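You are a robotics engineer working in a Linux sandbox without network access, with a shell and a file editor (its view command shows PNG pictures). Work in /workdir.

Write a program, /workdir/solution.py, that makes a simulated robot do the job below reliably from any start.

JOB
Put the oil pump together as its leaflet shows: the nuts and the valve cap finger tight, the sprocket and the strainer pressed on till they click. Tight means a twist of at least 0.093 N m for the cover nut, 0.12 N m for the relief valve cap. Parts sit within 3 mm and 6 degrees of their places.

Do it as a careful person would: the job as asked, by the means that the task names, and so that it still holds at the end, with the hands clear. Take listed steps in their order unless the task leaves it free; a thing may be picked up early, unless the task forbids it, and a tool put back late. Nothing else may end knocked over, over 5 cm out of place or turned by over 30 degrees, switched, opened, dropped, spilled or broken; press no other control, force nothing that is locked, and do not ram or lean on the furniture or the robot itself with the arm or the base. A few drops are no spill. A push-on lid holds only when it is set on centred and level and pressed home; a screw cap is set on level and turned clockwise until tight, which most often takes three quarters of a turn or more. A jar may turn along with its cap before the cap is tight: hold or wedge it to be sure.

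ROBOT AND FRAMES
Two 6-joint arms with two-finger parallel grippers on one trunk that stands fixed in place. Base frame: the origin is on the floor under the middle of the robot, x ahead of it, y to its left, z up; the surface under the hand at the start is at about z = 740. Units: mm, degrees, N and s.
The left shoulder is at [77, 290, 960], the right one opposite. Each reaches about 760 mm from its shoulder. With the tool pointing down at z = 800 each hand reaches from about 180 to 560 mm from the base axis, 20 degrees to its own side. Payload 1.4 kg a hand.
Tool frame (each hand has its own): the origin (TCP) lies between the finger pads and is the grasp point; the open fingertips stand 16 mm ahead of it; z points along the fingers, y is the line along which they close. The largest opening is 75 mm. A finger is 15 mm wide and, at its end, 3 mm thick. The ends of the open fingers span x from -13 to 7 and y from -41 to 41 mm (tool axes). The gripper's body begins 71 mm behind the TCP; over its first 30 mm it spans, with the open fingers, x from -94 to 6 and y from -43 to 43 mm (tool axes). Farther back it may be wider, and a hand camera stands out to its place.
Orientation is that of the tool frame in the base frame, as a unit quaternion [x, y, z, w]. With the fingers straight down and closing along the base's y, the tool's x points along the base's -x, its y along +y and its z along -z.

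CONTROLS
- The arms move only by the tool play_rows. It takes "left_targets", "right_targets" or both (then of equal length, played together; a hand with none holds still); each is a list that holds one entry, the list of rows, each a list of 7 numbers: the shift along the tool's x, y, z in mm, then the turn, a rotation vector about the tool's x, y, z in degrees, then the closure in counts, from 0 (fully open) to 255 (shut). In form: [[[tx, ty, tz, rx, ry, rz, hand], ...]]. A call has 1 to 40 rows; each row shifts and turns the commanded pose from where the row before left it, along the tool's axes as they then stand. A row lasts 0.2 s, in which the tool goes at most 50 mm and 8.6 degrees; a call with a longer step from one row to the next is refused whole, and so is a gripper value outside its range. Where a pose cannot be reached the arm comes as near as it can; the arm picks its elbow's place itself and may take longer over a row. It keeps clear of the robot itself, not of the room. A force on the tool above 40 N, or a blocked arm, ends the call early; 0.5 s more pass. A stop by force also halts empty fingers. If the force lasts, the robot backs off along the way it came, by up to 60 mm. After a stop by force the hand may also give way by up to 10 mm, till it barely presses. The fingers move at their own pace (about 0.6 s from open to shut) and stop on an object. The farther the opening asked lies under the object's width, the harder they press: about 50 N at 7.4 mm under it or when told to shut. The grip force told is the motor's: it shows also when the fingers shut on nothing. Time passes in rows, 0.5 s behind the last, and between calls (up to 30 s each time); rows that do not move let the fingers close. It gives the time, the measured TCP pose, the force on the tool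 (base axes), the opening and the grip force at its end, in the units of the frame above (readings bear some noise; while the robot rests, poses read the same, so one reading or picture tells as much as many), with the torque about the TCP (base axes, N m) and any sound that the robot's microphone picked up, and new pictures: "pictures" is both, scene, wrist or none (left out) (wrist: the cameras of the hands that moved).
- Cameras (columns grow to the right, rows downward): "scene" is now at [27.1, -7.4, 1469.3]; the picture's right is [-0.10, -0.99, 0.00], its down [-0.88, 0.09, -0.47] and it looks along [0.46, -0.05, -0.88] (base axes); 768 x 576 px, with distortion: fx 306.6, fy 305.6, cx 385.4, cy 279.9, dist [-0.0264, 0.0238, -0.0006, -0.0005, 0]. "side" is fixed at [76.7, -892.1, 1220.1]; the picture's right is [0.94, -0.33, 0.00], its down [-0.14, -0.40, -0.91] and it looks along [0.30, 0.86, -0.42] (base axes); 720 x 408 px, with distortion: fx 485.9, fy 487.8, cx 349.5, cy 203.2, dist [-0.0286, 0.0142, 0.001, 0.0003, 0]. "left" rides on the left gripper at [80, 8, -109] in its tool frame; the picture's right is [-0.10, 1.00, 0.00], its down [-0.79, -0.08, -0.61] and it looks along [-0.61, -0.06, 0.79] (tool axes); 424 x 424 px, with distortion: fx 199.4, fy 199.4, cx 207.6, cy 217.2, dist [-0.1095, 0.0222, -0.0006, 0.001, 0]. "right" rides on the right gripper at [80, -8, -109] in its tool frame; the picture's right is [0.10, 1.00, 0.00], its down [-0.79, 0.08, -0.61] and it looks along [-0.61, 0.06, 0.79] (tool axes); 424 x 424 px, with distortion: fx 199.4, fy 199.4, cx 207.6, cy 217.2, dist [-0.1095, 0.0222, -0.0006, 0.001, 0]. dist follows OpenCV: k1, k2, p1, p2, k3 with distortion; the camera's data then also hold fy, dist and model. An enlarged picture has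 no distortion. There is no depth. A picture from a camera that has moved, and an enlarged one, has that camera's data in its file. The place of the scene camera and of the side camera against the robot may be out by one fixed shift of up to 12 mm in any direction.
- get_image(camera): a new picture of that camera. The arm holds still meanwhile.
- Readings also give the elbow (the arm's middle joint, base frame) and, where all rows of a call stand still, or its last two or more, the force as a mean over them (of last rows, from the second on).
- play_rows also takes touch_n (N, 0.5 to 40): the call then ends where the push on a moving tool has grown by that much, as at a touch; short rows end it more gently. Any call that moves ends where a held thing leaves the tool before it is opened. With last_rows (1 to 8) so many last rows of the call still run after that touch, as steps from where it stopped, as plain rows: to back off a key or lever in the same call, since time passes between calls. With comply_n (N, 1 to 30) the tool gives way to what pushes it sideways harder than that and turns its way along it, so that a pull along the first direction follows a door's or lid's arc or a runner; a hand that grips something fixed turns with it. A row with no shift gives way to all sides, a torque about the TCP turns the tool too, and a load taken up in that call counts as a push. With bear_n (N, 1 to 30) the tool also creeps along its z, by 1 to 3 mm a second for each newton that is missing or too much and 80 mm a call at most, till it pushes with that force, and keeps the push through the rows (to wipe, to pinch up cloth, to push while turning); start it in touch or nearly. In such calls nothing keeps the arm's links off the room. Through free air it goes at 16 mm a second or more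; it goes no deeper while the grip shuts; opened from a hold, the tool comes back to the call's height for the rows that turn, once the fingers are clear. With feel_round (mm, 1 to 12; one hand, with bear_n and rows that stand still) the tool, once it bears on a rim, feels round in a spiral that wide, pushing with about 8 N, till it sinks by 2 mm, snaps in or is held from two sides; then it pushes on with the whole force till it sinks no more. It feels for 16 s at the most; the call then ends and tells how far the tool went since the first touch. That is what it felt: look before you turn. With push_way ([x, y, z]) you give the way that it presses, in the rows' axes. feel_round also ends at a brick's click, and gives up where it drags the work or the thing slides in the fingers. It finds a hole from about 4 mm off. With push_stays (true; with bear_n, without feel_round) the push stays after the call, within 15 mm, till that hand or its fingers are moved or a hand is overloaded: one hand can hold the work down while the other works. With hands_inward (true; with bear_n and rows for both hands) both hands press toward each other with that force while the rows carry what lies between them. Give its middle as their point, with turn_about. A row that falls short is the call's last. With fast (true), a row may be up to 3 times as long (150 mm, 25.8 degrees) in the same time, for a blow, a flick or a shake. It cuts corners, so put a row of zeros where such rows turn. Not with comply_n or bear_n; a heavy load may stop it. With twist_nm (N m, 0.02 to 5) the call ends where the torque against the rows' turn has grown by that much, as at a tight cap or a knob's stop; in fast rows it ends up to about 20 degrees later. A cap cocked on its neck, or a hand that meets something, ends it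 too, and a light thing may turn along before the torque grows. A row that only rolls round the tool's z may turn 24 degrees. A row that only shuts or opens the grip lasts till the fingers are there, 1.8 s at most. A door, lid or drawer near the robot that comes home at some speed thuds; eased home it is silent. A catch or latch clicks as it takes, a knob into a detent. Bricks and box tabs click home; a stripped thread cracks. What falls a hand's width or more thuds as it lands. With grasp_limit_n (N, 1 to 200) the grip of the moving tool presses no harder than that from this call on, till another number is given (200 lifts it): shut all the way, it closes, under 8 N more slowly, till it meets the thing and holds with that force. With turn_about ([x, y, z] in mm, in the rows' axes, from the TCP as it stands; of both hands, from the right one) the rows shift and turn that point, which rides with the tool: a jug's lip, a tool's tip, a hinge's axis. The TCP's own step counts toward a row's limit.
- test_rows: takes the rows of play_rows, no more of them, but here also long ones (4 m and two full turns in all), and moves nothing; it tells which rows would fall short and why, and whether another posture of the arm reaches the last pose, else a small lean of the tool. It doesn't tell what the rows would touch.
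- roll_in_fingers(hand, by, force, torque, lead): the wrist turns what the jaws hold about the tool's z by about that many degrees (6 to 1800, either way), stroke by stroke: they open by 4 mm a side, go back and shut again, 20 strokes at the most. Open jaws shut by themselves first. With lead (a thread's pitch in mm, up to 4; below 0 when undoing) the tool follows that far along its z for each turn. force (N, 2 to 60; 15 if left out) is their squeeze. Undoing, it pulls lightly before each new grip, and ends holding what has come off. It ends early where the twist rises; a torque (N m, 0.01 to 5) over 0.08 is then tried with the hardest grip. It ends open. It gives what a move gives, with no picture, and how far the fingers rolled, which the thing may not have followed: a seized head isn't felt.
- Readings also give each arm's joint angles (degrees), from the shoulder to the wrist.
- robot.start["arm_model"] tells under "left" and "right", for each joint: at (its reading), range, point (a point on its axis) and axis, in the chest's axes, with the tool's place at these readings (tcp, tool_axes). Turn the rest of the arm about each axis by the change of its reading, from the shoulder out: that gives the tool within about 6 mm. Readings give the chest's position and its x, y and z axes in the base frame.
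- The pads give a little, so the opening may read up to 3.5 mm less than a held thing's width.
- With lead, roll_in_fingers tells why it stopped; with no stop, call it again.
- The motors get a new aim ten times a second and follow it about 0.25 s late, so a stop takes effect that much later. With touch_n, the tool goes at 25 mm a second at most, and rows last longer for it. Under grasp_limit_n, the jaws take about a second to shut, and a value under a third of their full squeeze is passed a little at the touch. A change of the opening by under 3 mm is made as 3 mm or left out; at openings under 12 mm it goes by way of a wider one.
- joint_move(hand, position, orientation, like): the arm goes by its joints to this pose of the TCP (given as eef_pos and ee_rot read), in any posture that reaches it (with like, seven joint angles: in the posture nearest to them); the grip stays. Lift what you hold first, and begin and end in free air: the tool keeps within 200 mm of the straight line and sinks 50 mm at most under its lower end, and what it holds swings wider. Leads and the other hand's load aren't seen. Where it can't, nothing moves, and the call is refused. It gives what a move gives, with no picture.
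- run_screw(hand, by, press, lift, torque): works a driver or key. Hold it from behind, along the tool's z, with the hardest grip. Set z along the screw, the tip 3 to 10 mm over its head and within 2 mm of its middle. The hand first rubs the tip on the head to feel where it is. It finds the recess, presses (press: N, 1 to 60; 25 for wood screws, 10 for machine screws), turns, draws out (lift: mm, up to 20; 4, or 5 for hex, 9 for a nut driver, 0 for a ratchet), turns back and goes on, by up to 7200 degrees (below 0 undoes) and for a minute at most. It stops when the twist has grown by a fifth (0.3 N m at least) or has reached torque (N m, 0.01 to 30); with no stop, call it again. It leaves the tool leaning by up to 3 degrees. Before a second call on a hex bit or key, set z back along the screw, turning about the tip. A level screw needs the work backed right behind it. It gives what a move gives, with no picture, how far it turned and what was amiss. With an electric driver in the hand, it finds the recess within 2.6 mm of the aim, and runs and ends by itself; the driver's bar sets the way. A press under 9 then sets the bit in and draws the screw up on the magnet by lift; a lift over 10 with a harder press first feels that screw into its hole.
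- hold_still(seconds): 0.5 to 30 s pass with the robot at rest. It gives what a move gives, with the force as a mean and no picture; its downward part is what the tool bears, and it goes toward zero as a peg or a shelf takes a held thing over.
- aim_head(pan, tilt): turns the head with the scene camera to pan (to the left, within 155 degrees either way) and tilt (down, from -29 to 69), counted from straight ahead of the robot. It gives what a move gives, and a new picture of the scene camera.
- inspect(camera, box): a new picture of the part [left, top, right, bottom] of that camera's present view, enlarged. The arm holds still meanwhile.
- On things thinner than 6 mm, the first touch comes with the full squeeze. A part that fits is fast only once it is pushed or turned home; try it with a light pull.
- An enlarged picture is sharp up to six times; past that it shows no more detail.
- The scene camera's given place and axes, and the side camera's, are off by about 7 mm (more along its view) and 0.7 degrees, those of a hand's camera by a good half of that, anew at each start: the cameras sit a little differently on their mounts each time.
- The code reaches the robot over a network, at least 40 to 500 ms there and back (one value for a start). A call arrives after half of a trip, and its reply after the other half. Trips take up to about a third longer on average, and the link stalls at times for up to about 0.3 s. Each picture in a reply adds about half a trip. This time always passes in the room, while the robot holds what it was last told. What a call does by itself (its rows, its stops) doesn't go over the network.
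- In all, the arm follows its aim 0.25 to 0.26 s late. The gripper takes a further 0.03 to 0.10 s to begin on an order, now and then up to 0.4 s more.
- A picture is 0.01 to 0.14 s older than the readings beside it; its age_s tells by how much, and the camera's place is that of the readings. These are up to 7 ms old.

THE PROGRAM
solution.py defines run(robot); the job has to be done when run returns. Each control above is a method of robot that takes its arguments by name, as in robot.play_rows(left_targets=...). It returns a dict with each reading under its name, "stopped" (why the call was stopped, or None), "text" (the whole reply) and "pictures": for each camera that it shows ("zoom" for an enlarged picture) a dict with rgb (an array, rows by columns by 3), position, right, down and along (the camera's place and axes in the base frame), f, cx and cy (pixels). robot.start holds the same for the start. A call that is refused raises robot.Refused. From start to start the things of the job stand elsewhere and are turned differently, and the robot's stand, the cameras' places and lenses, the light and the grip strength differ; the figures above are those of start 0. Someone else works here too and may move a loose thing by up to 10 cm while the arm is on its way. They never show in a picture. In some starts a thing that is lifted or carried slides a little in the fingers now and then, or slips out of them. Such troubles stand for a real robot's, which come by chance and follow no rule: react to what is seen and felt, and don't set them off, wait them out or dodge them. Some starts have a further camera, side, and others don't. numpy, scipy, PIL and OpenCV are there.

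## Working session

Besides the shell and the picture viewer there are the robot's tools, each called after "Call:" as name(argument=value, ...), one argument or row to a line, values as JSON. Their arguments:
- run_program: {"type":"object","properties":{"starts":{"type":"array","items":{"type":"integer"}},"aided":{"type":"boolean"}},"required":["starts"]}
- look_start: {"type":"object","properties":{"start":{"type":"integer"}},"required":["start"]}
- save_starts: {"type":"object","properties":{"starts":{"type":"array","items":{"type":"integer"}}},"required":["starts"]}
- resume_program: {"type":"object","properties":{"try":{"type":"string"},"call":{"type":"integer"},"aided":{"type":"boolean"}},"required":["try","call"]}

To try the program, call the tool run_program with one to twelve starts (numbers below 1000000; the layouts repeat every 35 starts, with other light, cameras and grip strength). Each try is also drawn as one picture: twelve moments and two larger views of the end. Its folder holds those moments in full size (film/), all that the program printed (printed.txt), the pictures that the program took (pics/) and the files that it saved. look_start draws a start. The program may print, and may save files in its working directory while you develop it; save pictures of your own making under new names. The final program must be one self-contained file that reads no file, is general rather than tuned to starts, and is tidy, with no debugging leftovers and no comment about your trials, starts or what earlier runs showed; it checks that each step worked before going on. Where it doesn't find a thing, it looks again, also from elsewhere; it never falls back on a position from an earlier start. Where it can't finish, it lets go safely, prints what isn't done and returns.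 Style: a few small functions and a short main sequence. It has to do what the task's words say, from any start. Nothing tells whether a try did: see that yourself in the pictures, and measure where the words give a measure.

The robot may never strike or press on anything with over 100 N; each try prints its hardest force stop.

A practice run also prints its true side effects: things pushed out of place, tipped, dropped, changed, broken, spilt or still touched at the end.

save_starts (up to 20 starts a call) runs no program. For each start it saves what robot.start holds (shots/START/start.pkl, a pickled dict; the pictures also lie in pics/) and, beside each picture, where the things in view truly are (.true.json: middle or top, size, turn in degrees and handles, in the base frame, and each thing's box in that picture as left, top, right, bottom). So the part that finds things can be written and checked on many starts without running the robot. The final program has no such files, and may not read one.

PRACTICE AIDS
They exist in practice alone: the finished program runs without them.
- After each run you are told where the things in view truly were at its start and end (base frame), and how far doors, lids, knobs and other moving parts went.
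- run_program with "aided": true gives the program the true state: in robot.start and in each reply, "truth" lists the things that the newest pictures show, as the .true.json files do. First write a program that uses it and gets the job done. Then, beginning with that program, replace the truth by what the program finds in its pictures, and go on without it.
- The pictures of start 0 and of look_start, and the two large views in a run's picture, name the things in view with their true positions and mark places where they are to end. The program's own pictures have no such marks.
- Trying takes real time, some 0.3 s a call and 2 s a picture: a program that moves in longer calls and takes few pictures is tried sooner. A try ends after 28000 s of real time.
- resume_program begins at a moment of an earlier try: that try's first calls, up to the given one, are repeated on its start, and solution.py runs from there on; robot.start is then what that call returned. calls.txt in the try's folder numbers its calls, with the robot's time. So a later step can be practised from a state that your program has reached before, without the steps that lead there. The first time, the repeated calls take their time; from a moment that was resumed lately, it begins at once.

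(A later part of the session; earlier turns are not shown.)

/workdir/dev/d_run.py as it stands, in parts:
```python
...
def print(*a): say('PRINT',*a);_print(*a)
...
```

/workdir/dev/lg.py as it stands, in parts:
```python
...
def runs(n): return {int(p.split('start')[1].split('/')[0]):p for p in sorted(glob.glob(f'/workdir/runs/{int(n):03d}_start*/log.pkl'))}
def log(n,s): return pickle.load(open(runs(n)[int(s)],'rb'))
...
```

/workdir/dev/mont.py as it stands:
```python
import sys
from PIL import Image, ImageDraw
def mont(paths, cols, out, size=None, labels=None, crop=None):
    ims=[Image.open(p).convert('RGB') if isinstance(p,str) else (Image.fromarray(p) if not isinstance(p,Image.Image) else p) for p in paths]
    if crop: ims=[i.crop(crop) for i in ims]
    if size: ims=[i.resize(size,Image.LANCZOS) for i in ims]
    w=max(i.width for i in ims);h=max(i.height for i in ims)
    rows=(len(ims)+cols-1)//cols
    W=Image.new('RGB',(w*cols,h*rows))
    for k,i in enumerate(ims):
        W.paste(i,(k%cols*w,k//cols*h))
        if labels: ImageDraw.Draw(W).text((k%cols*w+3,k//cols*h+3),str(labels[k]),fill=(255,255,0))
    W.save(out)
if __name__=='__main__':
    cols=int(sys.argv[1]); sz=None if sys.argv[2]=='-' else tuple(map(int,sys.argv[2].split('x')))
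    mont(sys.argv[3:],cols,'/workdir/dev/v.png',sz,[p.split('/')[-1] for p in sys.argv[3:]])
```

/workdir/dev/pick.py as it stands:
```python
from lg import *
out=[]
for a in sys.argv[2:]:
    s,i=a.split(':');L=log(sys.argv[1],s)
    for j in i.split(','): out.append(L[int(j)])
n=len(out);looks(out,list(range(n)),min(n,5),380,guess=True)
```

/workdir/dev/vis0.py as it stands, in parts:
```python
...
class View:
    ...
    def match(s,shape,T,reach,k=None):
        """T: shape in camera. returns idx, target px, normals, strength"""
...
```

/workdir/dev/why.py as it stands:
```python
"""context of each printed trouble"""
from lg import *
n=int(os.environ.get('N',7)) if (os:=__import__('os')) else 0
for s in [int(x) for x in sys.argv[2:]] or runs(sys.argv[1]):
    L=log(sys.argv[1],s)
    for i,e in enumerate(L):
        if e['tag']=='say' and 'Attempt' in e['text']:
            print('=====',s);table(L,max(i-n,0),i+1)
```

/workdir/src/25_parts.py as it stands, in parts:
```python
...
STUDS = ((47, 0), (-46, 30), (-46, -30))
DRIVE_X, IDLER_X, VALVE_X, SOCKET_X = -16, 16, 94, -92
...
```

```bash
cd /workdir/dev; export OPENBLAS_NUM_THREADS=1; python3 lg.py s 020 81 165 200 | cut -c1-200; python3 pick.py 020 81:53,56,74,77,95,98,116,119,137,140; cat ../src/30_view.py
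```

```text
165 PRINT Attempt 6 at the drive gear: the drive gear is not where it was.
176 survey 11 parts ['sprocket 22', 'idler gear 91', 'strainer 75']
177 >> drive gear t 502.6
179 LOOK examine [('drive gear', np.float64(0.43), '[ 0. -0.  0.  0.  0.  0.]')]
180   recognised drive gear 0.43 [739.7 298.5 741. ] tilt 0 low 741.0
182 LOOK examine [('drive gear', np.float64(0.58), '[ 0.  0.  0. -0. -0.  0.]'), ('gear board', 0.0, '[-0.  0. -0. -0. -0. -0.]')]
183   recognised drive gear 0.58 [740.3 299.7 741.2] tilt 0 low 741.2
184   moved by [3.1 0.2 1.4] True
186 plan drive gear left final=True grip 65 tilt 0>0 cost 17.7 lean 58>58 q [ 0. 67. 56.  1.  5.  6.] [-24.  40. 104. -18.  21.  16.] 0.1s
189 LOOK spot [('drive gear', 0.56, '[-0.9  2.3  1.1  0.3 -0.1  0.4]')]
195 LOOK regard [('drive gear', 0.54, '[ 1.8 -0.6 -0.9 -0.3 -0.   0.1]')]
197 LOOK regard [('drive gear', 0.58, '[ 2.2 -2.9 -1.9 -0.2  0.2 -0.7]')]
198 LOOK sight_body [('oil pump body', 0.64, '[ 0.6 -1.2  1.8 -0.  -0.2 -0.3]')]
# ---------------------------------------------------------------- pictures

RESTING = (15, 15, 0.01, 0.01, 0.01, 8)  # how far a thing that stays flat on the table may stray in a fit


class View:
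    """A picture, its camera's frame and the solids, as (prisms, frame), that stand in the way."""

    def __init__(self, picture, camera=None, screens=()):
        self.picture, self.rgb = picture, picture["rgb"]
        axes = np.c_[picture["right"], picture["down"], picture["along"]]
        given = frame(picture["position"], Rotation.from_matrix(axes).as_matrix())
        self.camera = given if camera is None else camera
        self.focal = np.array([picture["f"], picture.get("fy", picture["f"])])
        self.centre = np.array([picture["cx"], picture["cy"]])
        self.dist = picture.get("dist")
        self.extent = np.array(self.rgb.shape[1::-1])
        self.screens, self.maps = list(screens), {}

    def crop(self, pixel, span):
        """The part of the view that covers span mm of the table about a pixel."""
        half = span / 2 * self.scale(self.on_level(pixel, TABLE_Z + 30))
        (x0, y0), (x1, y1) = np.clip([pixel - half, pixel + half], [(0, 0), (9, 9)], [self.extent - 9, self.extent]).astype(int)
        part = View({**self.picture, "rgb": self.rgb[y0:y1, x0:x1]}, self.camera)
        part.focal, part.centre = self.focal, self.centre - (x0, y0)
        part.screens = [solid for solid in self.screens if part.covered([solid]).any()]
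        return part

    @property
    def eye(self):
        return self.camera[:3, 3]

    @cached_property
    def light(self):
        return cv2.GaussianBlur(self.rgb.astype(np.float32), (0, 0), 2.15) + 20

    @cached_property
    def slope(self):
        level = cv2.GaussianBlur(self.rgb.astype(np.float32), (0, 0), 0.8)
        return [cv2.Sobel(level, cv2.CV_32F, *order) / 8 for order in ((1, 0), (0, 1))]

    @cached_property
    def colours(self):
        """Masks of the materials in the picture.  The table's own colour sets the white balance."""
        red, green, blue = (np.log(channel + np.float32(4)) for channel in cv2.split(cv2.blur(self.rgb, (3, 3))))
        u, v = red - green, green - blue
        for _ in range(2):
            warm = (u > 0.11) & (u < 0.4) & (v < u + 0.05)
            if warm.mean() > 0.1:
                u, v = u + 0.205 - np.median(u[warm]), v + 0.14 - np.median(v[warm])
        yellow, brass = v - 0.14 - 0.6 * (u - 0.205), v > np.where(green > np.log(253), 0.2, 0.5)
        return dict(table=(abs(yellow) < 0.065) & (u > 0.09) & (u < 0.38), wood=(yellow > 0.075) & (u > 0.09) & ~brass,
                    brass=brass, red=(u > 0.42) & ~brass, blue=u + v < -0.25, grey=(u < 0.09) & ~brass,
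                    white=(u < 0.09) & ~brass & (green > np.median(green) + 0.5))

    def covered(self, solids, margin=0):
        """The mask of the pixels that solids cover, widened by a margin in pixels."""
        mask = np.zeros(self.extent[::-1], np.uint8)
        for prisms, T in solids:
            for prism in prisms:
                hull = cv2.convexHull(self.pixels(apply(T, prism.corners)).clip(-9999, 9999).round().astype(np.int32))
                cv2.fillConvexPoly(mask, hull, 1)
                if margin >= 1:
                    cv2.polylines(mask, [hull], True, 1, 2 * int(margin))
        return mask > 0

    def box(self, point, size):
        """The picture's box of a size, in pixels, that lies about a point as nearly as it can."""
        half = np.minimum(size, self.extent - 2) / 2
        centre = np.clip(self.pixels(point), half + 0.5, self.extent - half - 0.5)
        return [*map(float, np.r_[centre - half, centre + half])]

    def pixels(self, points):
        local = (np.asarray(points) - self.eye) @ self.camera[:3, :3]
        flat = local[..., :2] / np.maximum(local[..., 2:], 1)
        if self.dist is not None:
            square = np.minimum((flat ** 2).sum(-1, keepdims=True), 3)
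            flat = flat * (1 + self.dist[0] * square + self.dist[1] * square ** 2)
        return flat * self.focal + self.centre

    def rays(self, pixels):
        flat = bent = (np.asarray(pixels) - self.centre) / self.focal
        for _ in range(0 if self.dist is None else 6):
            square = (flat ** 2).sum(-1, keepdims=True)
            flat = bent / (1 + self.dist[0] * square + self.dist[1] * square ** 2)
        return unit(np.concatenate([flat, np.ones_like(flat[..., :1])], -1) @ self.camera[:3, :3].T)

    def on_level(self, pixels, z):
        rays = self.rays(pixels)
        return self.eye + rays * (z - self.eye[2]) / np.minimum(rays[..., 2:], -1e-3)

    def scale(self, point):
        """Pixels per millimetre at a point."""
        return self.focal[0] / max((point - self.eye) @ self.camera[:3, 2], 1)

    def inside(self, pixels, border=3):
        return ((pixels >= border) & (pixels < self.extent - border)).all(-1)

    def depths(self, T, reach, count):
        """The frame, moved toward and away from the camera by up to reach mm."""
        return [frame(unit(T[:3, 3] - self.eye) * shift) @ T for shift in np.linspace(-reach, reach, count)]

    def trace(self, shape, T, most=900):
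        """The shape's edge points in sight: their model places, pixels and normals in the picture."""
        k = shape.seen(T, self.eye, most)
        points = apply(T, shape.points[k])
        pixels = self.pixels(points)
        shown = self.inside(pixels) & ~blocked(self.screens, points, self.eye)
        k, points, pixels = k[shown], points[shown], pixels[shown]
        along = self.pixels(points + 0.1 * shape.tangents[k] @ T[:3, :3].T) - pixels
        return shape.points[k], pixels, unit(along[:, ::-1] * (1, -1) + 1e-12)

    def shows(self, shape, T):
        """The share of the shape that neither the screens nor the picture's border hide."""
        return len(self.trace(shape, T, 200)[0]) / max(len(shape.seen(T, self.eye, 200)), 1)

    def edges_near(self, pixels, normals, reach):
        """For each pixel, the offset along its normal to the likeliest edge, and that edge's strength."""
        steps = np.arange(-np.ceil(2 * reach) - 1, np.ceil(2 * reach) + 2) / 2
        lines = (pixels[:, None] + steps[:, None] * normals[:, None]).astype(np.float32)
        light = cv2.remap(self.light, lines, None, cv2.INTER_NEAREST, borderMode=cv2.BORDER_REPLICATE)
        gx, gy = (cv2.remap(slope, lines, None, cv2.INTER_CUBIC) / light.mean(1, keepdims=True) for slope in self.slope)
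        nx, ny = normals.T.astype(np.float32)[:, :, None, None]
        across, along = norm(gx * nx + gy * ny, axis=2), norm(gx * ny - gy * nx, axis=2)
        left, mid, right = across[:, :-2], across[:, 1:-1], across[:, 2:]
        strength = edginess(mid, along[:, 1:-1]) * ((mid >= left) & (mid > right))
        best = np.arange(len(pixels)), (strength / (1 + (1.5 * steps[1:-1] / reach) ** 2)).argmax(1)
        bulge = np.minimum(left[best] - 2 * mid[best] + right[best], -1e-9)
        return steps[1:-1][best[1]] + np.clip((left[best] - right[best]) / bulge / 4, -0.5, 0.5), strength[best]

    def edge_maps(self, shrink):
        """Widened edge strength for eight directions, at a reduced size."""
        if shrink not in self.maps:
            gx, gy = (cv2.resize(slope / self.light, None, fx=1 / shrink, fy=1 / shrink, interpolation=cv2.INTER_AREA)
                      * np.float32(np.sqrt(shrink)) for slope in self.slope)
            parts = [norm(gx * np.float32(np.cos(a)) + gy * np.float32(np.sin(a)), axis=2)
                     for a in np.arange(8) * np.pi / 8]
            maps = [edginess(parts[k], parts[(k + 4) % 8]) for k in range(8)]
            self.maps[shrink] = [cv2.GaussianBlur(cv2.dilate(m, np.ones((2, 2))), (0, 0), 0.8) for m in maps]
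        return self.maps[shrink]

    def slide(self, shape, T, reach, level=True):
        """Slides the shape over the picture by up to reach mm to where it meets the most edges.
        Returns (score, frame); it keeps its height if level, else it swings about the camera."""
        middle = apply(T, shape.middle)
        scale = self.scale(middle)
        shrink = int(np.clip(round(min(scale * shape.size / 45, 4)), 1, 4))
        _, pixels, normals = self.trace(shape, T, 220)
        if len(pixels) < 12:
            return 0.0, T
        maps, r = self.edge_maps(shrink), int(reach * scale / shrink) + 1
        height, width = maps[0].shape
        votes = np.zeros((2 * r + 1, 2 * r + 1), np.float32)
        ways = np.round(np.arctan2(normals[:, 1], normals[:, 0]) * 8 / np.pi).astype(int) % 8
        for (x, y), way in zip(((pixels + 0.5) / shrink + 0.5).astype(int).tolist(), ways.tolist()):
            x0, x1, y0, y1 = max(x - r, 0), min(x + r + 1, width), max(y - r, 0), min(y + r + 1, height)
            votes[y0 - y + r:y1 - y + r, x0 - x + r:x1 - x + r] += maps[way][y0:y1, x0:x1]
        shift = (np.array(np.unravel_index(votes.argmax(), votes.shape))[::-1] - r) * shrink
        target = self.pixels(middle) + shift
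        ray = self.rays(target)
        if level and ray[2] < -0.35:
            T = frame(self.on_level(target, middle[2]) - middle) @ T
        else:
            T = turned_about(T, self.eye, np.degrees(np.cross(unit(middle - self.eye), ray)))
        return float(votes.max() / len(pixels)), T

    def fit(self, shape, T, slack, axes=np.eye(3), reach=5.0, prior=None):
        """Draws the shape's edges onto the picture's.  slack is how far the shape may stray from
        the prior (or T) along and about the axes.  Returns (share of edges found, frame)."""
        prior = T if prior is None else prior
        pivot = frame(apply(prior, shape.middle), axes)
        stray = twist(inv(pivot) @ T @ inv(prior) @ pivot)
        stiffness = 1 / np.square(slack)
        score = 0.0
        for reach in np.maximum(reach * np.array([1, 0.8, 0.6, 0.45, 0.35, 0.25, 0]), 1.5):
            model, pixels, normals = self.trace(shape, T)
            if len(model) < 12:
                return 0.0, T
            offsets, strength = self.edges_near(pixels, normals, reach)

            def misses(x):
                moved = pivot @ frame(x[:3], x[3:]) @ inv(pivot) @ prior
                return ((self.pixels(apply(moved, model)) - pixels) * normals).sum(1) - offsets

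            miss = misses(stray)
            slopes = np.stack([misses(stray + 0.01 * e) - miss for e in np.eye(6)], 1) / 0.01
            for _ in range(3):
                weight = strength / (1 + (miss / (0.4 * reach)) ** 2) ** 1.5 * min(1, 150 / len(miss))
                weighted = slopes.T * weight / (reach / 2) ** 2
                step = -np.linalg.solve(weighted @ slopes + np.diag(stiffness), weighted @ miss + stiffness * stray)
                stray, miss = stray + step, miss + slopes @ step
            T = pivot @ frame(stray[:3], stray[3:]) @ inv(pivot) @ prior
            score = float(np.mean(strength * (abs(miss) < 1)))
        return score, T

    def locate(self, shape, guesses, reach, slack, axes=np.eye(3), level=True, keep=3, rough=0):
        """The best fit, as (score, frame), that grows out of one of the guessed frames.
        With rough, a first fit reaches for edges that are so many pixels away."""
        slid = sorted((self.slide(shape, T, reach, level) for T in guesses), key=lambda found: -found[0])
        slid = [self.fit(shape, T, slack, axes, rough)[1] if rough else T for _, T in slid[:keep]]
        return max((self.fit(shape, T, slack, axes) for T in slid), key=lambda found: found[0])


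def edginess(across, along):
    """Edge strength, 0 to 1, from the picture's slope across an edge and along it."""
    strength = np.maximum(across - 1.5 * along, 0)
    return strength / (strength + 0.02)
```

View /workdir/dev/v.png

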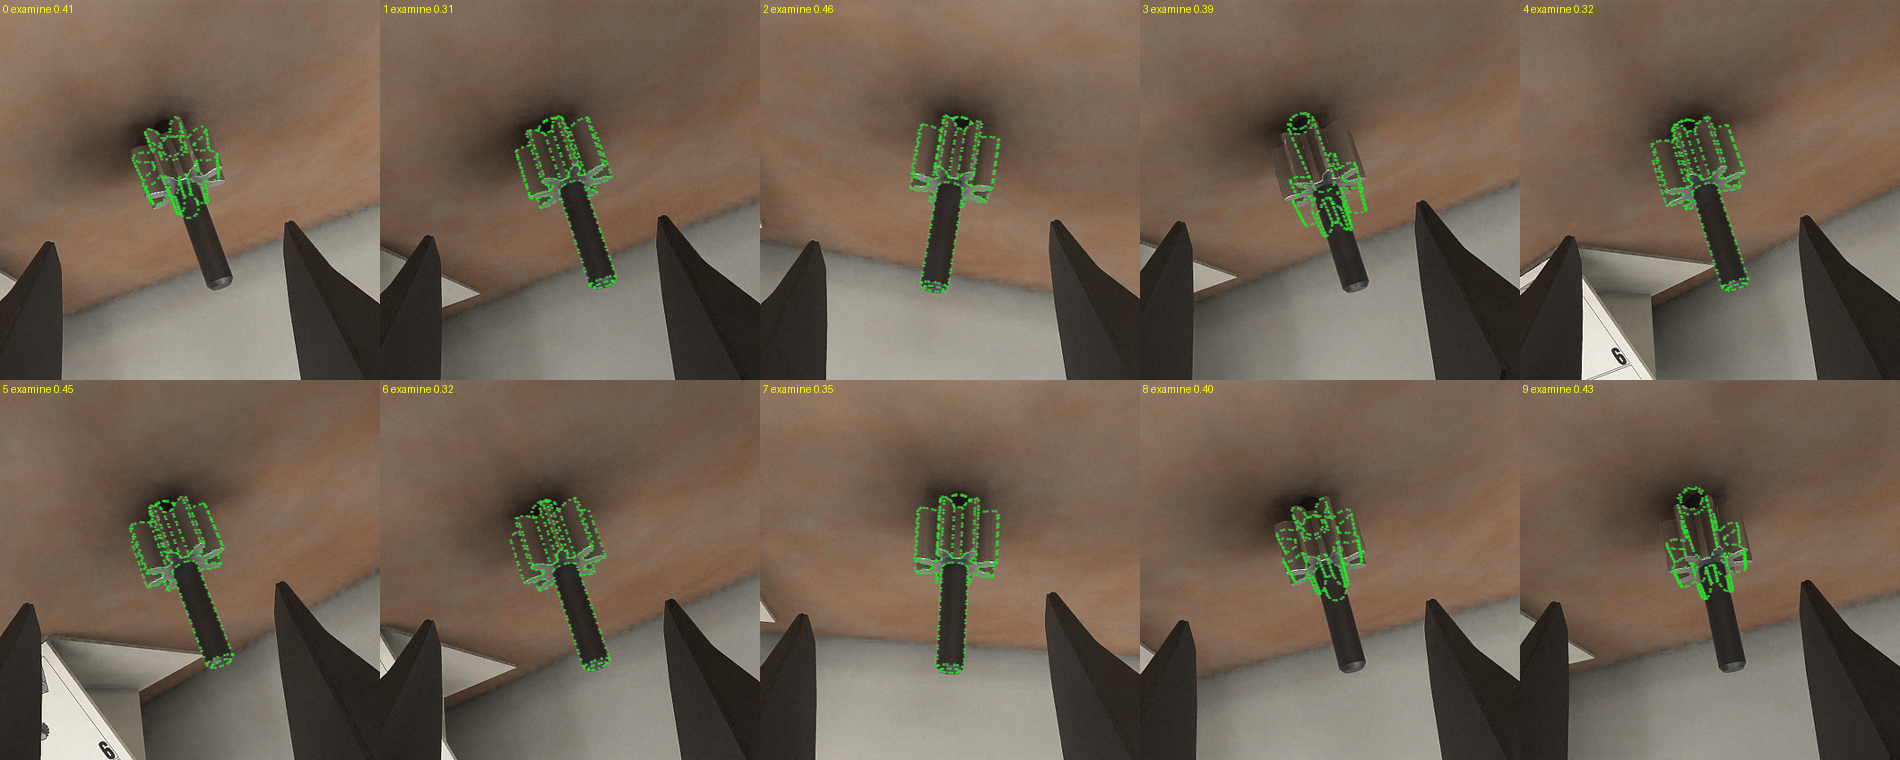

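```bash
cd /workdir/dev; export OPENBLAS_NUM_THREADS=1; N=9 python3 why.py 020 52 50 55 79 | sed 's/np.float64//g' | cut -c1-170 | head -100
```

```text
===== 52
360 l close_in/slide/slide [463.6 -28.1 827.9] err [-0.7 -1.2  0.4] F [ 0.1 -0.2  0.2] Mz 0.02 w 25.3  
361 l close_in/slide/slide [464.2 -27.4 820.7] err [-0.2 -0.5 -0.8] F [-0.5  0.7  0.7] Mz -0.01 w 25.3  
362 l tighten/clasp/open_to [464.2 -27.3 820.7] F [-0.1  0.   0.3] Mz 0.01 w 11.8  
363 l mount/tighten/swing [466.2 -29.5 820.4] F [-1.9  0.7  1.6] Mz 0.01 w 11.8  
364   stroke 121 of 121: at [-41.1  31.6  69.2] tilt 1.9 yaw 50 F [-1.9, 0.7, 1.6] Mz 0.01 w 11.8 lag 8.5  
365 l mount/tighten/open_to [465.6 -27.7 818.4] F [-2.9  2.6  0.7] Mz 0.03 w 25.0  
366 l mount/tighten/swing [463.3 -22.9 814.9] F [ 0.2 -0.7  0.5] Mz -0.02 w 25.0  
367 l close_in/slide/slide [464.2 -26.6 820.5] err [-0.1  0.4 -0.5] F [-0.8  1.7  0.4] Mz -0.03 w 25.0  
368 l tighten/clasp/open_to [464.6 -27.  820.5] F [ 0.8 -0.3 -0.2] Mz 0.0 w 0.0  
369 PRINT Attempt 1 at the nut: the fingers missed the nut.
===== 52
382 r overlook/move/travel [435.4 -17.1 865.9] F [-1.9 -1.4  0.5] Mz -0.03 w 23.0  
383 r seated/overlook/open_to [435.3 -17.3 864.6] F [0.8 1.3 0.4] Mz -0.03 w 74.6  
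384 LOOK sight_body [('oil pump body', 0.68, '[ 0.   2.1 -0.7  0.3  0.3 -0.1]')]
385 LOOK settle [('cover nut', 0.19, '[ 1.7 -1.2  9.9  0.3  0.  37.5]')]
386   seen 0.19 high -99.0 [-45.   28.2  69.5   2.2   1.4  -9.6]
387 r overlook/move/travel [440.2 -29.3 869.3] F [0.8 0.4 0.2] Mz 0.0 w 74.6  
388 LOOK sight_body [('oil pump body', 0.76, '[ 1.4  0.2  1.2 -0.1 -0.2 -0.2]')]
389 LOOK settle [('cover nut', 0.19, '[ 0.8 -0.7  6.1 -0.   0.  -3.7]')]
390   seen 0.19 high -99.0 [-45.   28.2  69.5   2.2   1.4  -9.6]
391 PRINT Attempt 2 at the nut: the nut is not seen in its place.
===== 52
402 survey 11 parts ['nut 96', 'strainer 74']
403 >> nut t 672.1
404 l overlook/move/travel [571.2  18.3 848.4] F [-1.7  1.3 -0.8] Mz 0.0 w 9.9  
405 l examine/overlook/open_to [571.6  18.3 849.4] F [-2.8  0.2 -0.2] Mz 0.02 w 74.9  
406 LOOK examine [('cover nut', (1.1), '[ 0. -0.  0.  0.  0.  0.]')]
407   recognised nut 1.10 [564.6 -16.9 750.3] tilt 94 low 741.4
408   moved by [1.8 0.3 1.6] True
410 PRINT Attempt 3 at the nut: no way was found to bring the nut to its place.
===== 52
419 r survey/park/travel [ 164.  -411.3 1015.3] F [ 0.4 -0.8  0.1] Mz 0.04 w 74.6  
421 survey 11 parts ['nut 96', 'strainer 74']
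422 >> nut t 721.2
423 l overlook/move/travel [573.7  18.6 812.3] F [-2.2  0.9 -0.4] Mz 0.0 w 74.9  
424 LOOK examine [('cover nut', (1.43), '[ 0.  0.  0. -0. -0. -0.]')]
425   recognised nut 1.43 [564.  -16.5 751.4] tilt 97 low 742.5
426   moved by [1.2 0.8 2.5] True
428 PRINT Attempt 4 at the nut: no way was found to bring the nut to its place.
===== 52
469 LOOK examine [('cover nut', (0.99), '[ 0.  0. -0.  0. -0.  0.]')]
470   recognised nut 0.99 [300.7  -1.8 740.4] tilt 0 low 740.6
471   moved by [ 0.7 -1.8  0.4] True
473 plan nut right final=True grip 4.5 tilt 0>0 cost 3.9 lean 16>16 q [ 49.  38. 106.  25.  -4. -13.] [ 33.  57.  55.  62. -12. -46.] 0.0s
474 r fetch/take/open_to [ 164.5 -410.3 1016.2] F [ 0.1 -0.4 -0.3] Mz -0.01 w 23.0  
475 l move/park/travel [ 177.2  378.3 1010.4] F [ 0.  -0.7 -0.1] Mz 0.04 w 74.6  
476 r hover/move/travel [300.1  -2.7 782.6] F [-0.6 -0.5  0.5] Mz 0.03 w 23.0  
477 LOOK spot [('cover nut', 0.12, '[  3.3 -15.3   0.1   0.    0.   50. ]')]
478 PRINT Attempt 5 at the nut: the nut is not where it was.
===== 50
1111 LOOK sight_body [('oil pump body', 0.61, '[-1.   1.3 -0.1 -0.   0.1  0.2]')]
1112 r descend/slide/slide [542.9 -13.1 834. ] err [-0.3 -0.1 -1.2] F [ 0.6 -0.3  0.4] Mz 0.01 w 20.7  
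1113 r feed/slide/slide [542.7 -13.2 830. ] err [-0.6 -0.3  1.9] F [ 0.  -0.2  1.5] Mz -0.01 w 20.7  
1114 r feed/slide/slide [542.7 -13.  829.9] err [-0.6 -0.1  5.9] F [0.6 0.4 2.5] Mz 0.02 w 20.7  
1115   fed [-0.6 -0.1  6.1] over 6: at [92.7 -1.2 70.6] tilt 0.2 yaw -141 F [0.6, 0.4, 2.5] Mz 0.02 w 20.7 lag 8.2  
1116 r nsert/start_thread/swing [541.9 -13.1 829.1] F [-2.  -1.5  2.6] Mz 0.03 w 20.7  
1117   started [-0.9 -1.1  5.4]: at [93.7 -1.6 69.9] tilt 0.5 yaw 110 F [-2.0, -1.5, 2.6] Mz 0.03 w 20.7 lag 9.5  
1118 r ount/put_in/release/ease [542.1 -13.5 830.1] F [ 1.   0.5 -1.1] Mz 0.01 w 20.7  
1119 r put_in/release/open_to [542.1 -13.7 829.8] F [ 1.4  0.4 -0.1] Mz -0.04 w 31.8  
1120 PRINT Attempt 1 at the valve cap: the right arm cannot reach that far.
===== 55
920 r rise/slide/slide [ 485.6 -368.4  785. ] err [-2.4  0.1 -7.2] F [-0.1 -1.2 -1.1] Mz -0.03 w 46.6  
921 LOOK regard [('pickup strainer', 0.46, '[ 0.3  0.7 -3.4  0.3 -0.1  1.7]')]
922 r hover/move/travel [ 549.3 -150.5  870.4] F [-0.5  0.3 -0.3] Mz 0.01 w 46.6  
923 LOOK regard [('pickup strainer', 0.47, '[ 3.2 -0.2 -2.   0.1 -0.1 -0.2]')]
924 LOOK sight_body [('oil pump body', 0.42, '[-0.8  1.3  1.5  0.  -0.   0. ]')]
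925 r descend/slide/slide [ 552.6 -148.   870.7] err [ 1.1 -1.   1.9] F [ 1.   0.4 -0.6] Mz -0.05 w 46.6  
926 r descend/slide/slide [ 551.1 -146.6  864.4] err [-0.5  0.4  0.6] F [ 0.3 -0.5 -0.7] Mz 0.01 w 46.6  
927 LOOK regard [('pickup strainer', 0.42, '[ 1.3 -0.  -1.6  0.1  0.6 -0.1]'), ('pickup strainer', 0.41, '[ 6.8 -0.4 -3.7  0.2  0.1 -0.2]')]
928 LOOK sight_body [('oil pump body', 0.15, '[ 0.9 -0.6  0.9  0.   0.  -0. ]')]
929 PRINT Attempt 1 at the strainer: the pump body is not seen.
===== 79
170 r overlook/move/travel [ 389.7 -268.7  808.1] F [-0.9  0.1  0.7] Mz -0.01 w 38.2  
171 r examine/overlook/open_to [ 390.4 -268.4  807.8] F [1.1 0.2 0.3] Mz 0.03 w 75.0  
172 LOOK examine [('cover nut', (-0.34), '[ 0.  0.  0. -0.  0.  0.]')]
173   recognised nut -0.34 [ 388.7 -267.4  740. ] tilt 0 low 740.2
174 r overlook/move/travel [ 368.4 -266.7  794.6] F [ 0.1 -0.2  0.2] Mz -0.01 w 75.0  
175 LOOK examine [('cover nut', (-0.33), '[ 0. -0.  0.  0.  0.  0.]')]
176   recognised nut -0.33 [ 390.9 -255.5  739.9] tilt 0 low 740.1
177   moved by [0. 0. 0.] False
179 PRINT Attempt 1 at the nut: the nut is not where it was.
```

```bash
cd /workdir/dev; export OPENBLAS_NUM_THREADS=1; python3 lg.py t 020 52 325 372 | sed 's/np.float64//g' | cut -c1-170
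```

```text
325 plan nut right final=True grip 4.5 tilt 0>0 cost 2.3 lean 16>16 q [  3.  36. 111.  24.  -7. -26.] [ 33.  57.  55.  62. -12. -46.] 0.0s
326 r fetch/take/open_to [ 430.1 -303.5  798.8] F [ 0.1 -0.2 -0.1] Mz -0.01 w 23.0  
327 r hover/move/travel [ 420.2 -282.6  785. ] F [ 0.2 -0.6  0.2] Mz 0.03 w 23.0  
328 LOOK spot [('cover nut', 0.78, '[ 0.   1.   0.4  0.  -0.1 -3.9]')]
329 r close_in/slide/slide [ 420.  -280.4  770.9] err [1.7 0.1 0.6] F [-0.4  0.2  0.8] Mz 0.08 w 23.0  
330 r close_in/slide/slide [ 418.3 -280.5  759.2] err [ 0.   0.1 -1.2] F [ 1.3  0.6 -0.2] Mz -0.01 w 23.0  
331 r close_in/slide/slide [ 418.  -280.9  753. ] err [-0.2 -0.3  0.6] F [-0.2 -0.5  0.4] Mz 0.02 w 23.0  
332 r take/clasp/open_to [ 417.3 -280.6  751.6] F [-0.1 -0.9  0.6] Mz 0.01 w 11.8  
333 r rise/slide/slide [ 414.4 -281.2  776.7] err [-2.8 -0.7 -4.9] F [-0.1  0.1  0. ] Mz -0.02 w 11.8  
334 LOOK regard [('cover nut', 0.81, '[ 2.2  1.3 -2.9  0.1 -0.  -0.3]')]
335 r hover/move/travel [463.2 -29.2 838.6] F [-0.5 -0.8  0.8] Mz -0.01 w 11.8  
336 LOOK regard [('cover nut', 0.83, '[ 0.4  3.1 -2.9 -0.1  0.1  0.1]')]
337 LOOK sight_body [('oil pump body', 0.71, '[ 1.3  1.8  0.1  0.3 -0.2  0.1]')]
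338 r descend/slide/slide [464.2 -26.3 833.7] err [-1.4 -0.8  0.3] F [-0.9 -0.9 -0.8] Mz -0.01 w 11.8  
339 r descend/slide/slide [466.8 -24.3 828.9] err [1.2 1.3 0.5] F [-1.1 -1.  -0.8] Mz 0.03 w 11.8  
340 LOOK regard [('cover nut', 0.79, '[ 0.4  3.1 -2.8  0.   0.   0.3]')]
341 LOOK sight_body [('oil pump body', 0.72, '[1.1 2.3 0.4 0.2 0.1 0.1]')]
342 r descend/slide/slide [465.1 -26.3 822.4] err [-0.1 -1.  -1.2] F [-4.1 -2.1 -0.5] Mz -0.02 w 11.8  
343 r feed/slide/slide [466.6 -24.1 820.6] err [1.3 1.2 4.2] F [-0.1 -0.3  0.3] Mz 0.04 w 11.8  
344 r feed/slide/slide [466.4 -23.9 819.9] err [1.2 1.4 5.3] F [-2.2 -1.6  1.8] Mz 0.05 w 11.8  
345 r feed/slide/slide [467.2 -24.6 820.3] err [2.  0.7 0.4] F [-1.   0.2  1.7] Mz -0.01 w 11.8  
346 r feed/slide/slide [466.8 -24.7 820.3] err [ 1.6  0.6 -0. ] F [1.7 1.3 2.6] Mz 0.03 w 11.8  
347 r feed/slide/slide [466.5 -24.3 820.1] err [ 1.3  1.  -0.2] F [0.7 0.1 3.3] Mz 0.02 w 11.8  
348 r feed/slide/slide [466.5 -24.7 820. ] err [ 1.3  0.6 -0. ] F [1.6 0.5 3. ] Mz 0.01 w 11.8  
349   fed [1.5 0.7 7.6] over 6: at [-49.3  32.3  69.1] tilt 1.2 yaw 171 F [1.6, 0.5, 3.0] Mz 0.01 w 11.8 lag 7.5  
350 r ount/put_in/release/ease [467.1 -24.8 820.5] F [-1.1 -1.3 -0.1] Mz -0.05 w 11.8  
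351 r put_in/release/open_to [466.5 -24.9 819.3] F [ 0.6  0.6 -0.2] Mz 0.02 w 23.0  
352 r rise/slide/slide [465.8 -25.7 842.4] err [-0.8 -0.8 -7. ] F [ 0.4  0.5 -0.2] Mz -0.01 w 23.0  
353 LOOK sight_body [('oil pump body', 0.73, '[1.5 1.9 0.3 0.2 0.1 0.2]')]
354 LOOK settle [('cover nut', 0.76, '[ 2.1  1.   9.  -1.1  2.4  0.2]')]
355   seen 0.76 high 9.0 [-47.   31.8  69.5  -2.1   3.3 170.6]
356 l mount/tighten/open_to [ 177.2  379.1 1011.8] F [0.9 0.3 0.5] Mz -0.04 w 25.3  
357 r move/park/travel [ 164.6 -411.2 1015.5] F [0.  0.4 1. ] Mz -0.06 w 23.0  
358 l hover/move/travel [467.4 -24.3 854.8] F [-1.4  0.6  0.1] Mz 0.01 w 25.3  
359 l close_in/slide/slide [464.9 -28.4 839.2] err [ 0.6 -1.5  1.7] F [-0.3  0.   0.5] Mz -0.01 w 25.3  
360 l close_in/slide/slide [463.6 -28.1 827.9] err [-0.7 -1.2  0.4] F [ 0.1 -0.2  0.2] Mz 0.02 w 25.3  
361 l close_in/slide/slide [464.2 -27.4 820.7] err [-0.2 -0.5 -0.8] F [-0.5  0.7  0.7] Mz -0.01 w 25.3  
362 l tighten/clasp/open_to [464.2 -27.3 820.7] F [-0.1  0.   0.3] Mz 0.01 w 11.8  
363 l mount/tighten/swing [466.2 -29.5 820.4] F [-1.9  0.7  1.6] Mz 0.01 w 11.8  
364   stroke 121 of 121: at [-41.1  31.6  69.2] tilt 1.9 yaw 50 F [-1.9, 0.7, 1.6] Mz 0.01 w 11.8 lag 8.5  
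365 l mount/tighten/open_to [465.6 -27.7 818.4] F [-2.9  2.6  0.7] Mz 0.03 w 25.0  
366 l mount/tighten/swing [463.3 -22.9 814.9] F [ 0.2 -0.7  0.5] Mz -0.02 w 25.0  
367 l close_in/slide/slide [464.2 -26.6 820.5] err [-0.1  0.4 -0.5] F [-0.8  1.7  0.4] Mz -0.03 w 25.0  
368 l tighten/clasp/open_to [464.6 -27.  820.5] F [ 0.8 -0.3 -0.2] Mz 0.0 w 0.0  
369 PRINT Attempt 1 at the nut: the fingers missed the nut.
370 l fill/clear_hands/ease [464.7 -26.3 820.9] F [-1.   1.4  0.3] Mz 0.02 w 0.0  
371 l fill/clear_hands/open_to [465.  -26.5 821.4] F [-1.   0.7  0.1] Mz -0.01 w 9.9  
```

```bash
cd /workdir/dev; export OPENBLAS_NUM_THREADS=1; cat > thr.py <<'E'
from lg import *
import re
for run in sys.argv[2:]:
  for s in runs(run):
    L=[e['text'] for e in log(run,s) if e['tag']=='say'];cur=None;line=''
    for t in L:
        if t.startswith('>>'):
            if line: print(run,s,line)
            cur=t[3:].split(' t ')[0];line='';n=0
        if cur!=sys.argv[1]: continue
        m=re.match(r'  (fed|wiggled|started) \[(.*?)\].*?at \[(.*?)\] tilt (\S+)',t)
        if m: v=[float(x) for x in m[2].split()];line+=f" {m[1][0]}({np.hypot(v[0],v[1]):.1f},{float(m[3].split()[2]):.1f})"
        m=re.match(r'  seen (\S+) high (\S+) \[(.*?)\]',t)
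        if m and n==0: n=1;v=[float(x) for x in m[3].split()];line+=f" | seen {m[1]} z {v[2]:.1f} off {min(np.hypot(v[0]-a,v[1]-b) for a,b in (STUDS if cur=='nut' else [(VALVE_X,0)])):.1f} |"
        m=re.match(r'  stroke (\S+) of (\S+):',t)
        if m: line+=' '+m[1]+('!' if 'twist' in t or 'torque' in t else '')
        if 'Attempt' in t: line+=' TROUBLE'
    if line: print(run,s,line)
E
python3 thr.py nut 019 020 | cut -c1-170; grep -n "STUD_Z\|^STUDS" ../src/25_parts.py
```

```text
019 101  f(0.9,66.6) s(2.6,65.9) f(0.9,66.7) s(1.9,66.0) | seen 0.70 z 67.9 off 0.2 | 160 180 181 180 181 180 181 180 183 180 181 46 3 4 1
019 101  f(0.2,66.7) s(0.9,65.9) | seen 0.78 z 68.4 off 0.8 | 160 180 180 181 180 180 181 180 181 180 181 86 3
019 101  TROUBLE
019 101  f(0.5,66.8) s(1.6,66.2) | seen 0.72 z 66.8 off 0.3 | 157 180 181 180 181 181 181 180 180 180 181 82 4
019 72  f(0.6,68.1) s(1.5,67.4) | seen 0.82 z 67.0 off 1.3 | 40 60 59 60 59 60 59 60 59 60 59 60 59 59 59 59 59 60 60 60 59 61 60 60 59 60 60 60 60 60 59 60 60 60 59 9! 3
019 72  f(0.4,67.9) s(1.8,67.3) | seen 0.78 z 67.3 off 0.2 | 30 60 60 60 59 60 60 60 60 60 60 60 59 60 59 60 59 60 61 60 60 59 60 60 59 59 59 60 60 60 59 60 60 60 59 6! 3
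019 72  f(1.4,68.6) s(1.3,68.8) | seen 0.80 z 68.4 off 0.4 | 70 120 119 120 119 120 119 120 120 120 118 120 120 120 120 120 120 96 3!
019 77  f(0.5,67.2) s(5.4,71.0) f(1.9,67.6) | seen 0.76 z 67.7 off 0.2 | 99 120 119 120 119 120 120 120 119 120 120 120 120 120 120 120 120 120 33 4
019 77  f(0.2,67.7) s(0.5,66.8) | seen 0.74 z 67.3 off 0.2 | 160 180 181 180 179 180 180 180 180 180 180 64 4
019 77  f(0.4,67.7) s(0.6,66.6) | seen 0.79 z 67.7 off 0.4 | 160 180 180 180 181 180 180 181 180 180 180 68 2
019 78  f(0.4,67.4) s(0.9,66.7) | seen 0.72 z 67.5 off 0.2 | 170 180 181 180 181 180 181 180 181 180 181 77 3
019 78  TROUBLE
019 78  f(0.1,68.7) s(2.2,67.6) | seen 0.68 z 68.3 off 1.1 | 109 120 120 120 121 120 120 120 121 120 121 120 120 120 120 120 120 67 3!
019 78  f(1.8,69.2) | seen 0.76 z 69.4 off 2.0 | 149 180 181 179 181 180 180 180 TROUBLE
019 78  | seen 0.67 z 65.1 off 0.4 | 180 180 180 180 47! 4!
019 79  f(0.5,67.4) s(0.9,66.9) | seen 0.73 z 68.1 off 0.2 | 152 180 180 180 181 180 181 180 181 180 180 86 4
019 79  f(0.6,67.4) s(1.2,66.7) | seen 0.76 z 67.0 off 0.3 | 160 180 180 181 180 181 179 180 180 180 180 56 3
019 79  f(0.3,67.5) s(1.2,67.0) | seen 0.75 z 67.5 off 0.2 | 160 180 180 180 180 180 180 180 181 180 180 67 4
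019 82  f(0.7,68.0) s(1.2,67.2) | seen 0.79 z 67.4 off 0.1 | 180 179 181 180 179 180 180 180 180 180 180 45! 3!
019 82  f(0.4,67.9) s(1.2,67.3) | seen 0.73 z 68.6 off 0.6 | 149 179 180 180 181 180 180 180 180 181 181 86 2
019 82  f(0.5,67.6) s(1.6,67.1) | seen 0.75 z 67.8 off 0.4 | 161 180 181 180 181 180 181 180 180 180 181 66 3
019 83  f(0.4,67.5) s(1.3,66.4) | seen 0.74 z 67.9 off 0.9 | 130 180 181 180 181 180 181 180 181 180 181 97 3!
019 83  f(0.6,67.3) s(1.0,66.5) | seen 0.76 z 68.1 off 0.7 | 150 179 181 179 180 180 181 180 181 180 181 86 3!
019 83  f(0.7,67.5) s(0.6,66.7) | seen 0.75 z 68.5 off 1.1 | 140 180 181 180 181 180 180 180 181 180 181 88 4!
019 91  TROUBLE
019 91  f(0.5,67.5) s(0.8,66.6) | seen 0.73 z 68.3 off 0.5 | 160 181 180 180 181 180 180 180 181 180 180 68 3
019 91  f(1.8,68.5) | seen 0.73 z 68.5 off 0.4 | 100 120 120 120 120 120 120 120 119 120 120 120 120 120 119 120 120 120 34! 3!
019 91  f(0.3,71.1) w(1.4,68.9) s(1.7,69.4) f(0.8,68.0) s(0.9,68.2) | seen 0.73 z 68.3 off 0.5 | 162 180 181 180 181 180 181 180 181 180 181 117 3!
019 97  f(0.1,67.7) s(2.1,67.2) | seen 0.80 z 67.6 off 0.8 | 180 180 181 180 181 181 180 179 180 180 180 85 3!
019 97  TROUBLE
019 97  f(0.5,68.0) s(2.5,68.7) | seen 0.81 z 68.1 off 0.4 | 170 180 180 180 181 180 180 180 180 181 180 105 3!
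019 97  TROUBLE
019 97  TROUBLE
019 97  TROUBLE
019 97  TROUBLE
019 97  f(0.4,68.0) s(0.3,68.4) | seen 0.73 z 68.8 off 0.1 | 183 180 180 179 181 180 181 180 181 180 180 179 8! 3!
020 101  f(0.4,66.9) s(0.8,66.1) | seen 0.69 z 68.7 off 0.6 | 161 180 180 180 180 180 180 180 181 180 181 85 4
020 101  f(0.4,67.1) s(2.0,66.2) | seen 0.80 z 68.3 off 0.8 | 161 180 181 180 182 181 180 181 181 179 180 86 4
020 101  f(0.6,66.5) s(1.5,65.9) | seen 0.74 z 67.4 off 0.1 | 164 180 181 180 180 180 181 180 180 181 181 84 5
020 50  f(0.6,68.2) s(0.8,67.8) | seen 0.80 z 68.1 off 0.4 | 30 60 60 59 60 60 60 60 60 60 60 60 59 60 60 59 61 60 60 60 60 59 61 60 60 60 60 60 60 60 60 60 60 59 60 11! 
020 50  f(0.1,67.9) s(2.1,67.8) | seen 0.78 z 68.5 off 0.9 | 19 60 60 60 60 60 60 60 60 60 60 60 60 60 60 60 59 60 60 60 61 60 59 60 60 60 60 60 61 60 60 60 59 60 58 7! 3
020 50  f(0.5,67.8) s(2.1,67.4) | seen 0.82 z 67.0 off 0.3 | 171 180 180 180 181 179 180 180 181 179 180 67 3!
020 52  f(0.3,68.2) s(1.1,67.8) | seen 0.74 z 67.4 off 0.2 | 171 180 179 181 180 180 180 180 180 180 179 65 4
020 52  f(1.7,69.1) | seen 0.76 z 69.5 off 2.1 | 121 TROUBLE
020 52  | seen 0.19 z 69.5 off 2.1 | TROUBLE
020 52  TROUBLE
020 52  TROUBLE
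020 52  TROUBLE
020 52  f(0.6,68.5) s(0.5,67.9) | seen 0.77 z 68.7 off 1.1 | 99 120 120 120 120 120 120 120 120 120 119 120 120 120 120 120 120 36! 4!
020 52  f(0.6,68.4) s(0.9,67.9) | seen 0.81 z 68.0 off 0.4 | 180 180 179 180 180 180 181 180 180 180 180 49! 6!
020 53  f(0.6,68.0) s(0.4,67.1) | seen 0.79 z 67.5 off 0.6 | 40 59 61 60 60 60 60 60 60 60 61 60 60 60 60 60 61 60 61 61 60 60 60 60 60 60 60 60 60 61 60 60 60 60 60 8! 3
020 53  f(0.5,68.0) s(0.5,67.4) | seen 0.80 z 67.4 off 0.1 | 31 60 60 60 59 60 61 60 59 60 60 60 60 60 60 60 60 60 60 60 60 59 60 60 60 59 60 60 59 60 59 60 60 60 58 6! 3
020 53  f(0.5,68.4) s(1.0,67.4) | seen 0.76 z 67.3 off 0.2 | 71 120 120 120 121 120 121 120 120 120 120 120 121 119 120 120 121 35! 5!
020 54  f(0.2,68.1) s(0.6,67.2) | seen 0.78 z 68.3 off 0.4 | 160 180 180 180 180 181 180 180 180 180 181 65 3
020 54  f(0.6,68.4) s(0.2,67.8) | seen 0.79 z 68.3 off 0.5 | 121 120 120 120 121 120 120 120 120 120 120 120 121 120 120 120 119 14! 3!
020 54  f(0.3,67.9) s(1.3,67.3) | seen 0.82 z 68.8 off 0.7 | 180 180 181 180 180 180 180 180 181 179 180 49! 3!
020 55  f(0.5,67.1) s(0.4,67.0) | seen 0.67 z 68.3 off 0.3 | 157 180 180 180 181 179 180 181 180 180 181 87 3
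020 55  f(1.0,67.3) s(2.7,66.4) f(0.9,67.5) s(2.5,67.0) f(0.9,67.4) s(1.7,66.6) | seen 0.71 z 68.5 off 1.4 | 172 180 180 180 180 181 181 180 180 180 180 64 4
020 55  f(0.6,67.5) s(0.1,66.9) | seen 0.76 z 67.4 off 0.6 | 160 181 180 180 180 180 179 180 180 180 179 67 3
020 57  f(0.4,68.9) s(2.1,67.5) | seen 0.73 z 68.7 off 0.9 | 160 180 180 180 181 180 180 180 180 180 180 76 4!
020 57  f(0.9,68.1) s(0.5,66.9) | seen 0.72 z 68.8 off 1.4 | 161 180 180 180 180 180 181 180 181 180 181 64! 4!
020 57  f(0.7,67.8) s(0.9,67.0) | seen 0.72 z 68.7 off 0.4 | 161 180 180 181 180 180 181 180 181 180 181 88 3!
020 58  f(0.4,67.6) s(0.3,66.5) | seen 0.68 z 67.8 off 0.1 | 159 180 181 180 181 180 181 180 180 180 180 79 3
020 58  f(0.8,67.7) s(0.9,66.6) | seen 0.75 z 67.3 off 0.1 | 161 180 181 180 180 180 181 180 181 180 180 65 3
020 58  f(0.6,67.1) s(1.0,66.4) | seen 0.75 z 68.2 off 0.5 | 141 180 181 180 181 179 183 180 181 180 181 87 3!
020 61  f(0.6,67.0) s(0.9,66.6) | seen 0.75 z 68.6 off 0.4 | 153 180 181 180 181 180 180 180 181 180 180 94 4
020 61  TROUBLE
020 61  TROUBLE
020 61  TROUBLE
020 61  TROUBLE
020 61  TROUBLE
020 61  TROUBLE
020 61  TROUBLE
020 61  TROUBLE
020 79  TROUBLE
020 79  f(0.6,67.5) s(1.8,66.7) | seen 0.77 z 68.0 off 0.4 | 153 180 181 179 181 181 180 180 179 180 181 84 4
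020 79  f(0.2,67.6) s(1.2,66.6) | seen 0.76 z 67.5 off 0.2 | 161 180 180 181 180 180 180 181 180 180 181 55 4
020 79  f(0.1,67.7) s(1.2,66.4) | seen 0.75 z 68.2 off 0.7 | 161 180 180 180 181 180 180 180 180 180 180 67 3
020 81  f(0.4,68.2) s(1.6,67.8) | seen 0.85 z 67.7 off 0.1 | 100 120 120 120 120 120 120 120 120 120 120 120 120 120 120 120 121 36! 4!
020 81  f(0.6,68.1) s(1.3,68.5) | seen 0.82 z 68.2 off 0.5 | 120 119 120 120 121 120 120 120 119 121 120 120 121 120 121 120 121 33 3
020 81  f(1.6,68.6) | seen 0.85 z 67.4 off 0.3 | 61 59 61 60 61 60 60 60 60 60 60 61 60 60 61 60 60 60 60 61 60 60 61 60 61 60 61 60 60 60 60 60 61 60 60 60 15 4
3:STUDS = ((47, 0), (-46, 30), (-46, -30))
5:FLOOR_Z, DECK_Z, STUD_Z, VALVE_Z, SOCKET_Z = 26.3, 51.0, 68.2, 72.0, 52.0
46:    *(Prism(DECK_Z, STUD_Z, disc(3.9, *stud, n=16), top=0.8, foot=None) for stud in STUDS)], step=2), colour="blue")
```

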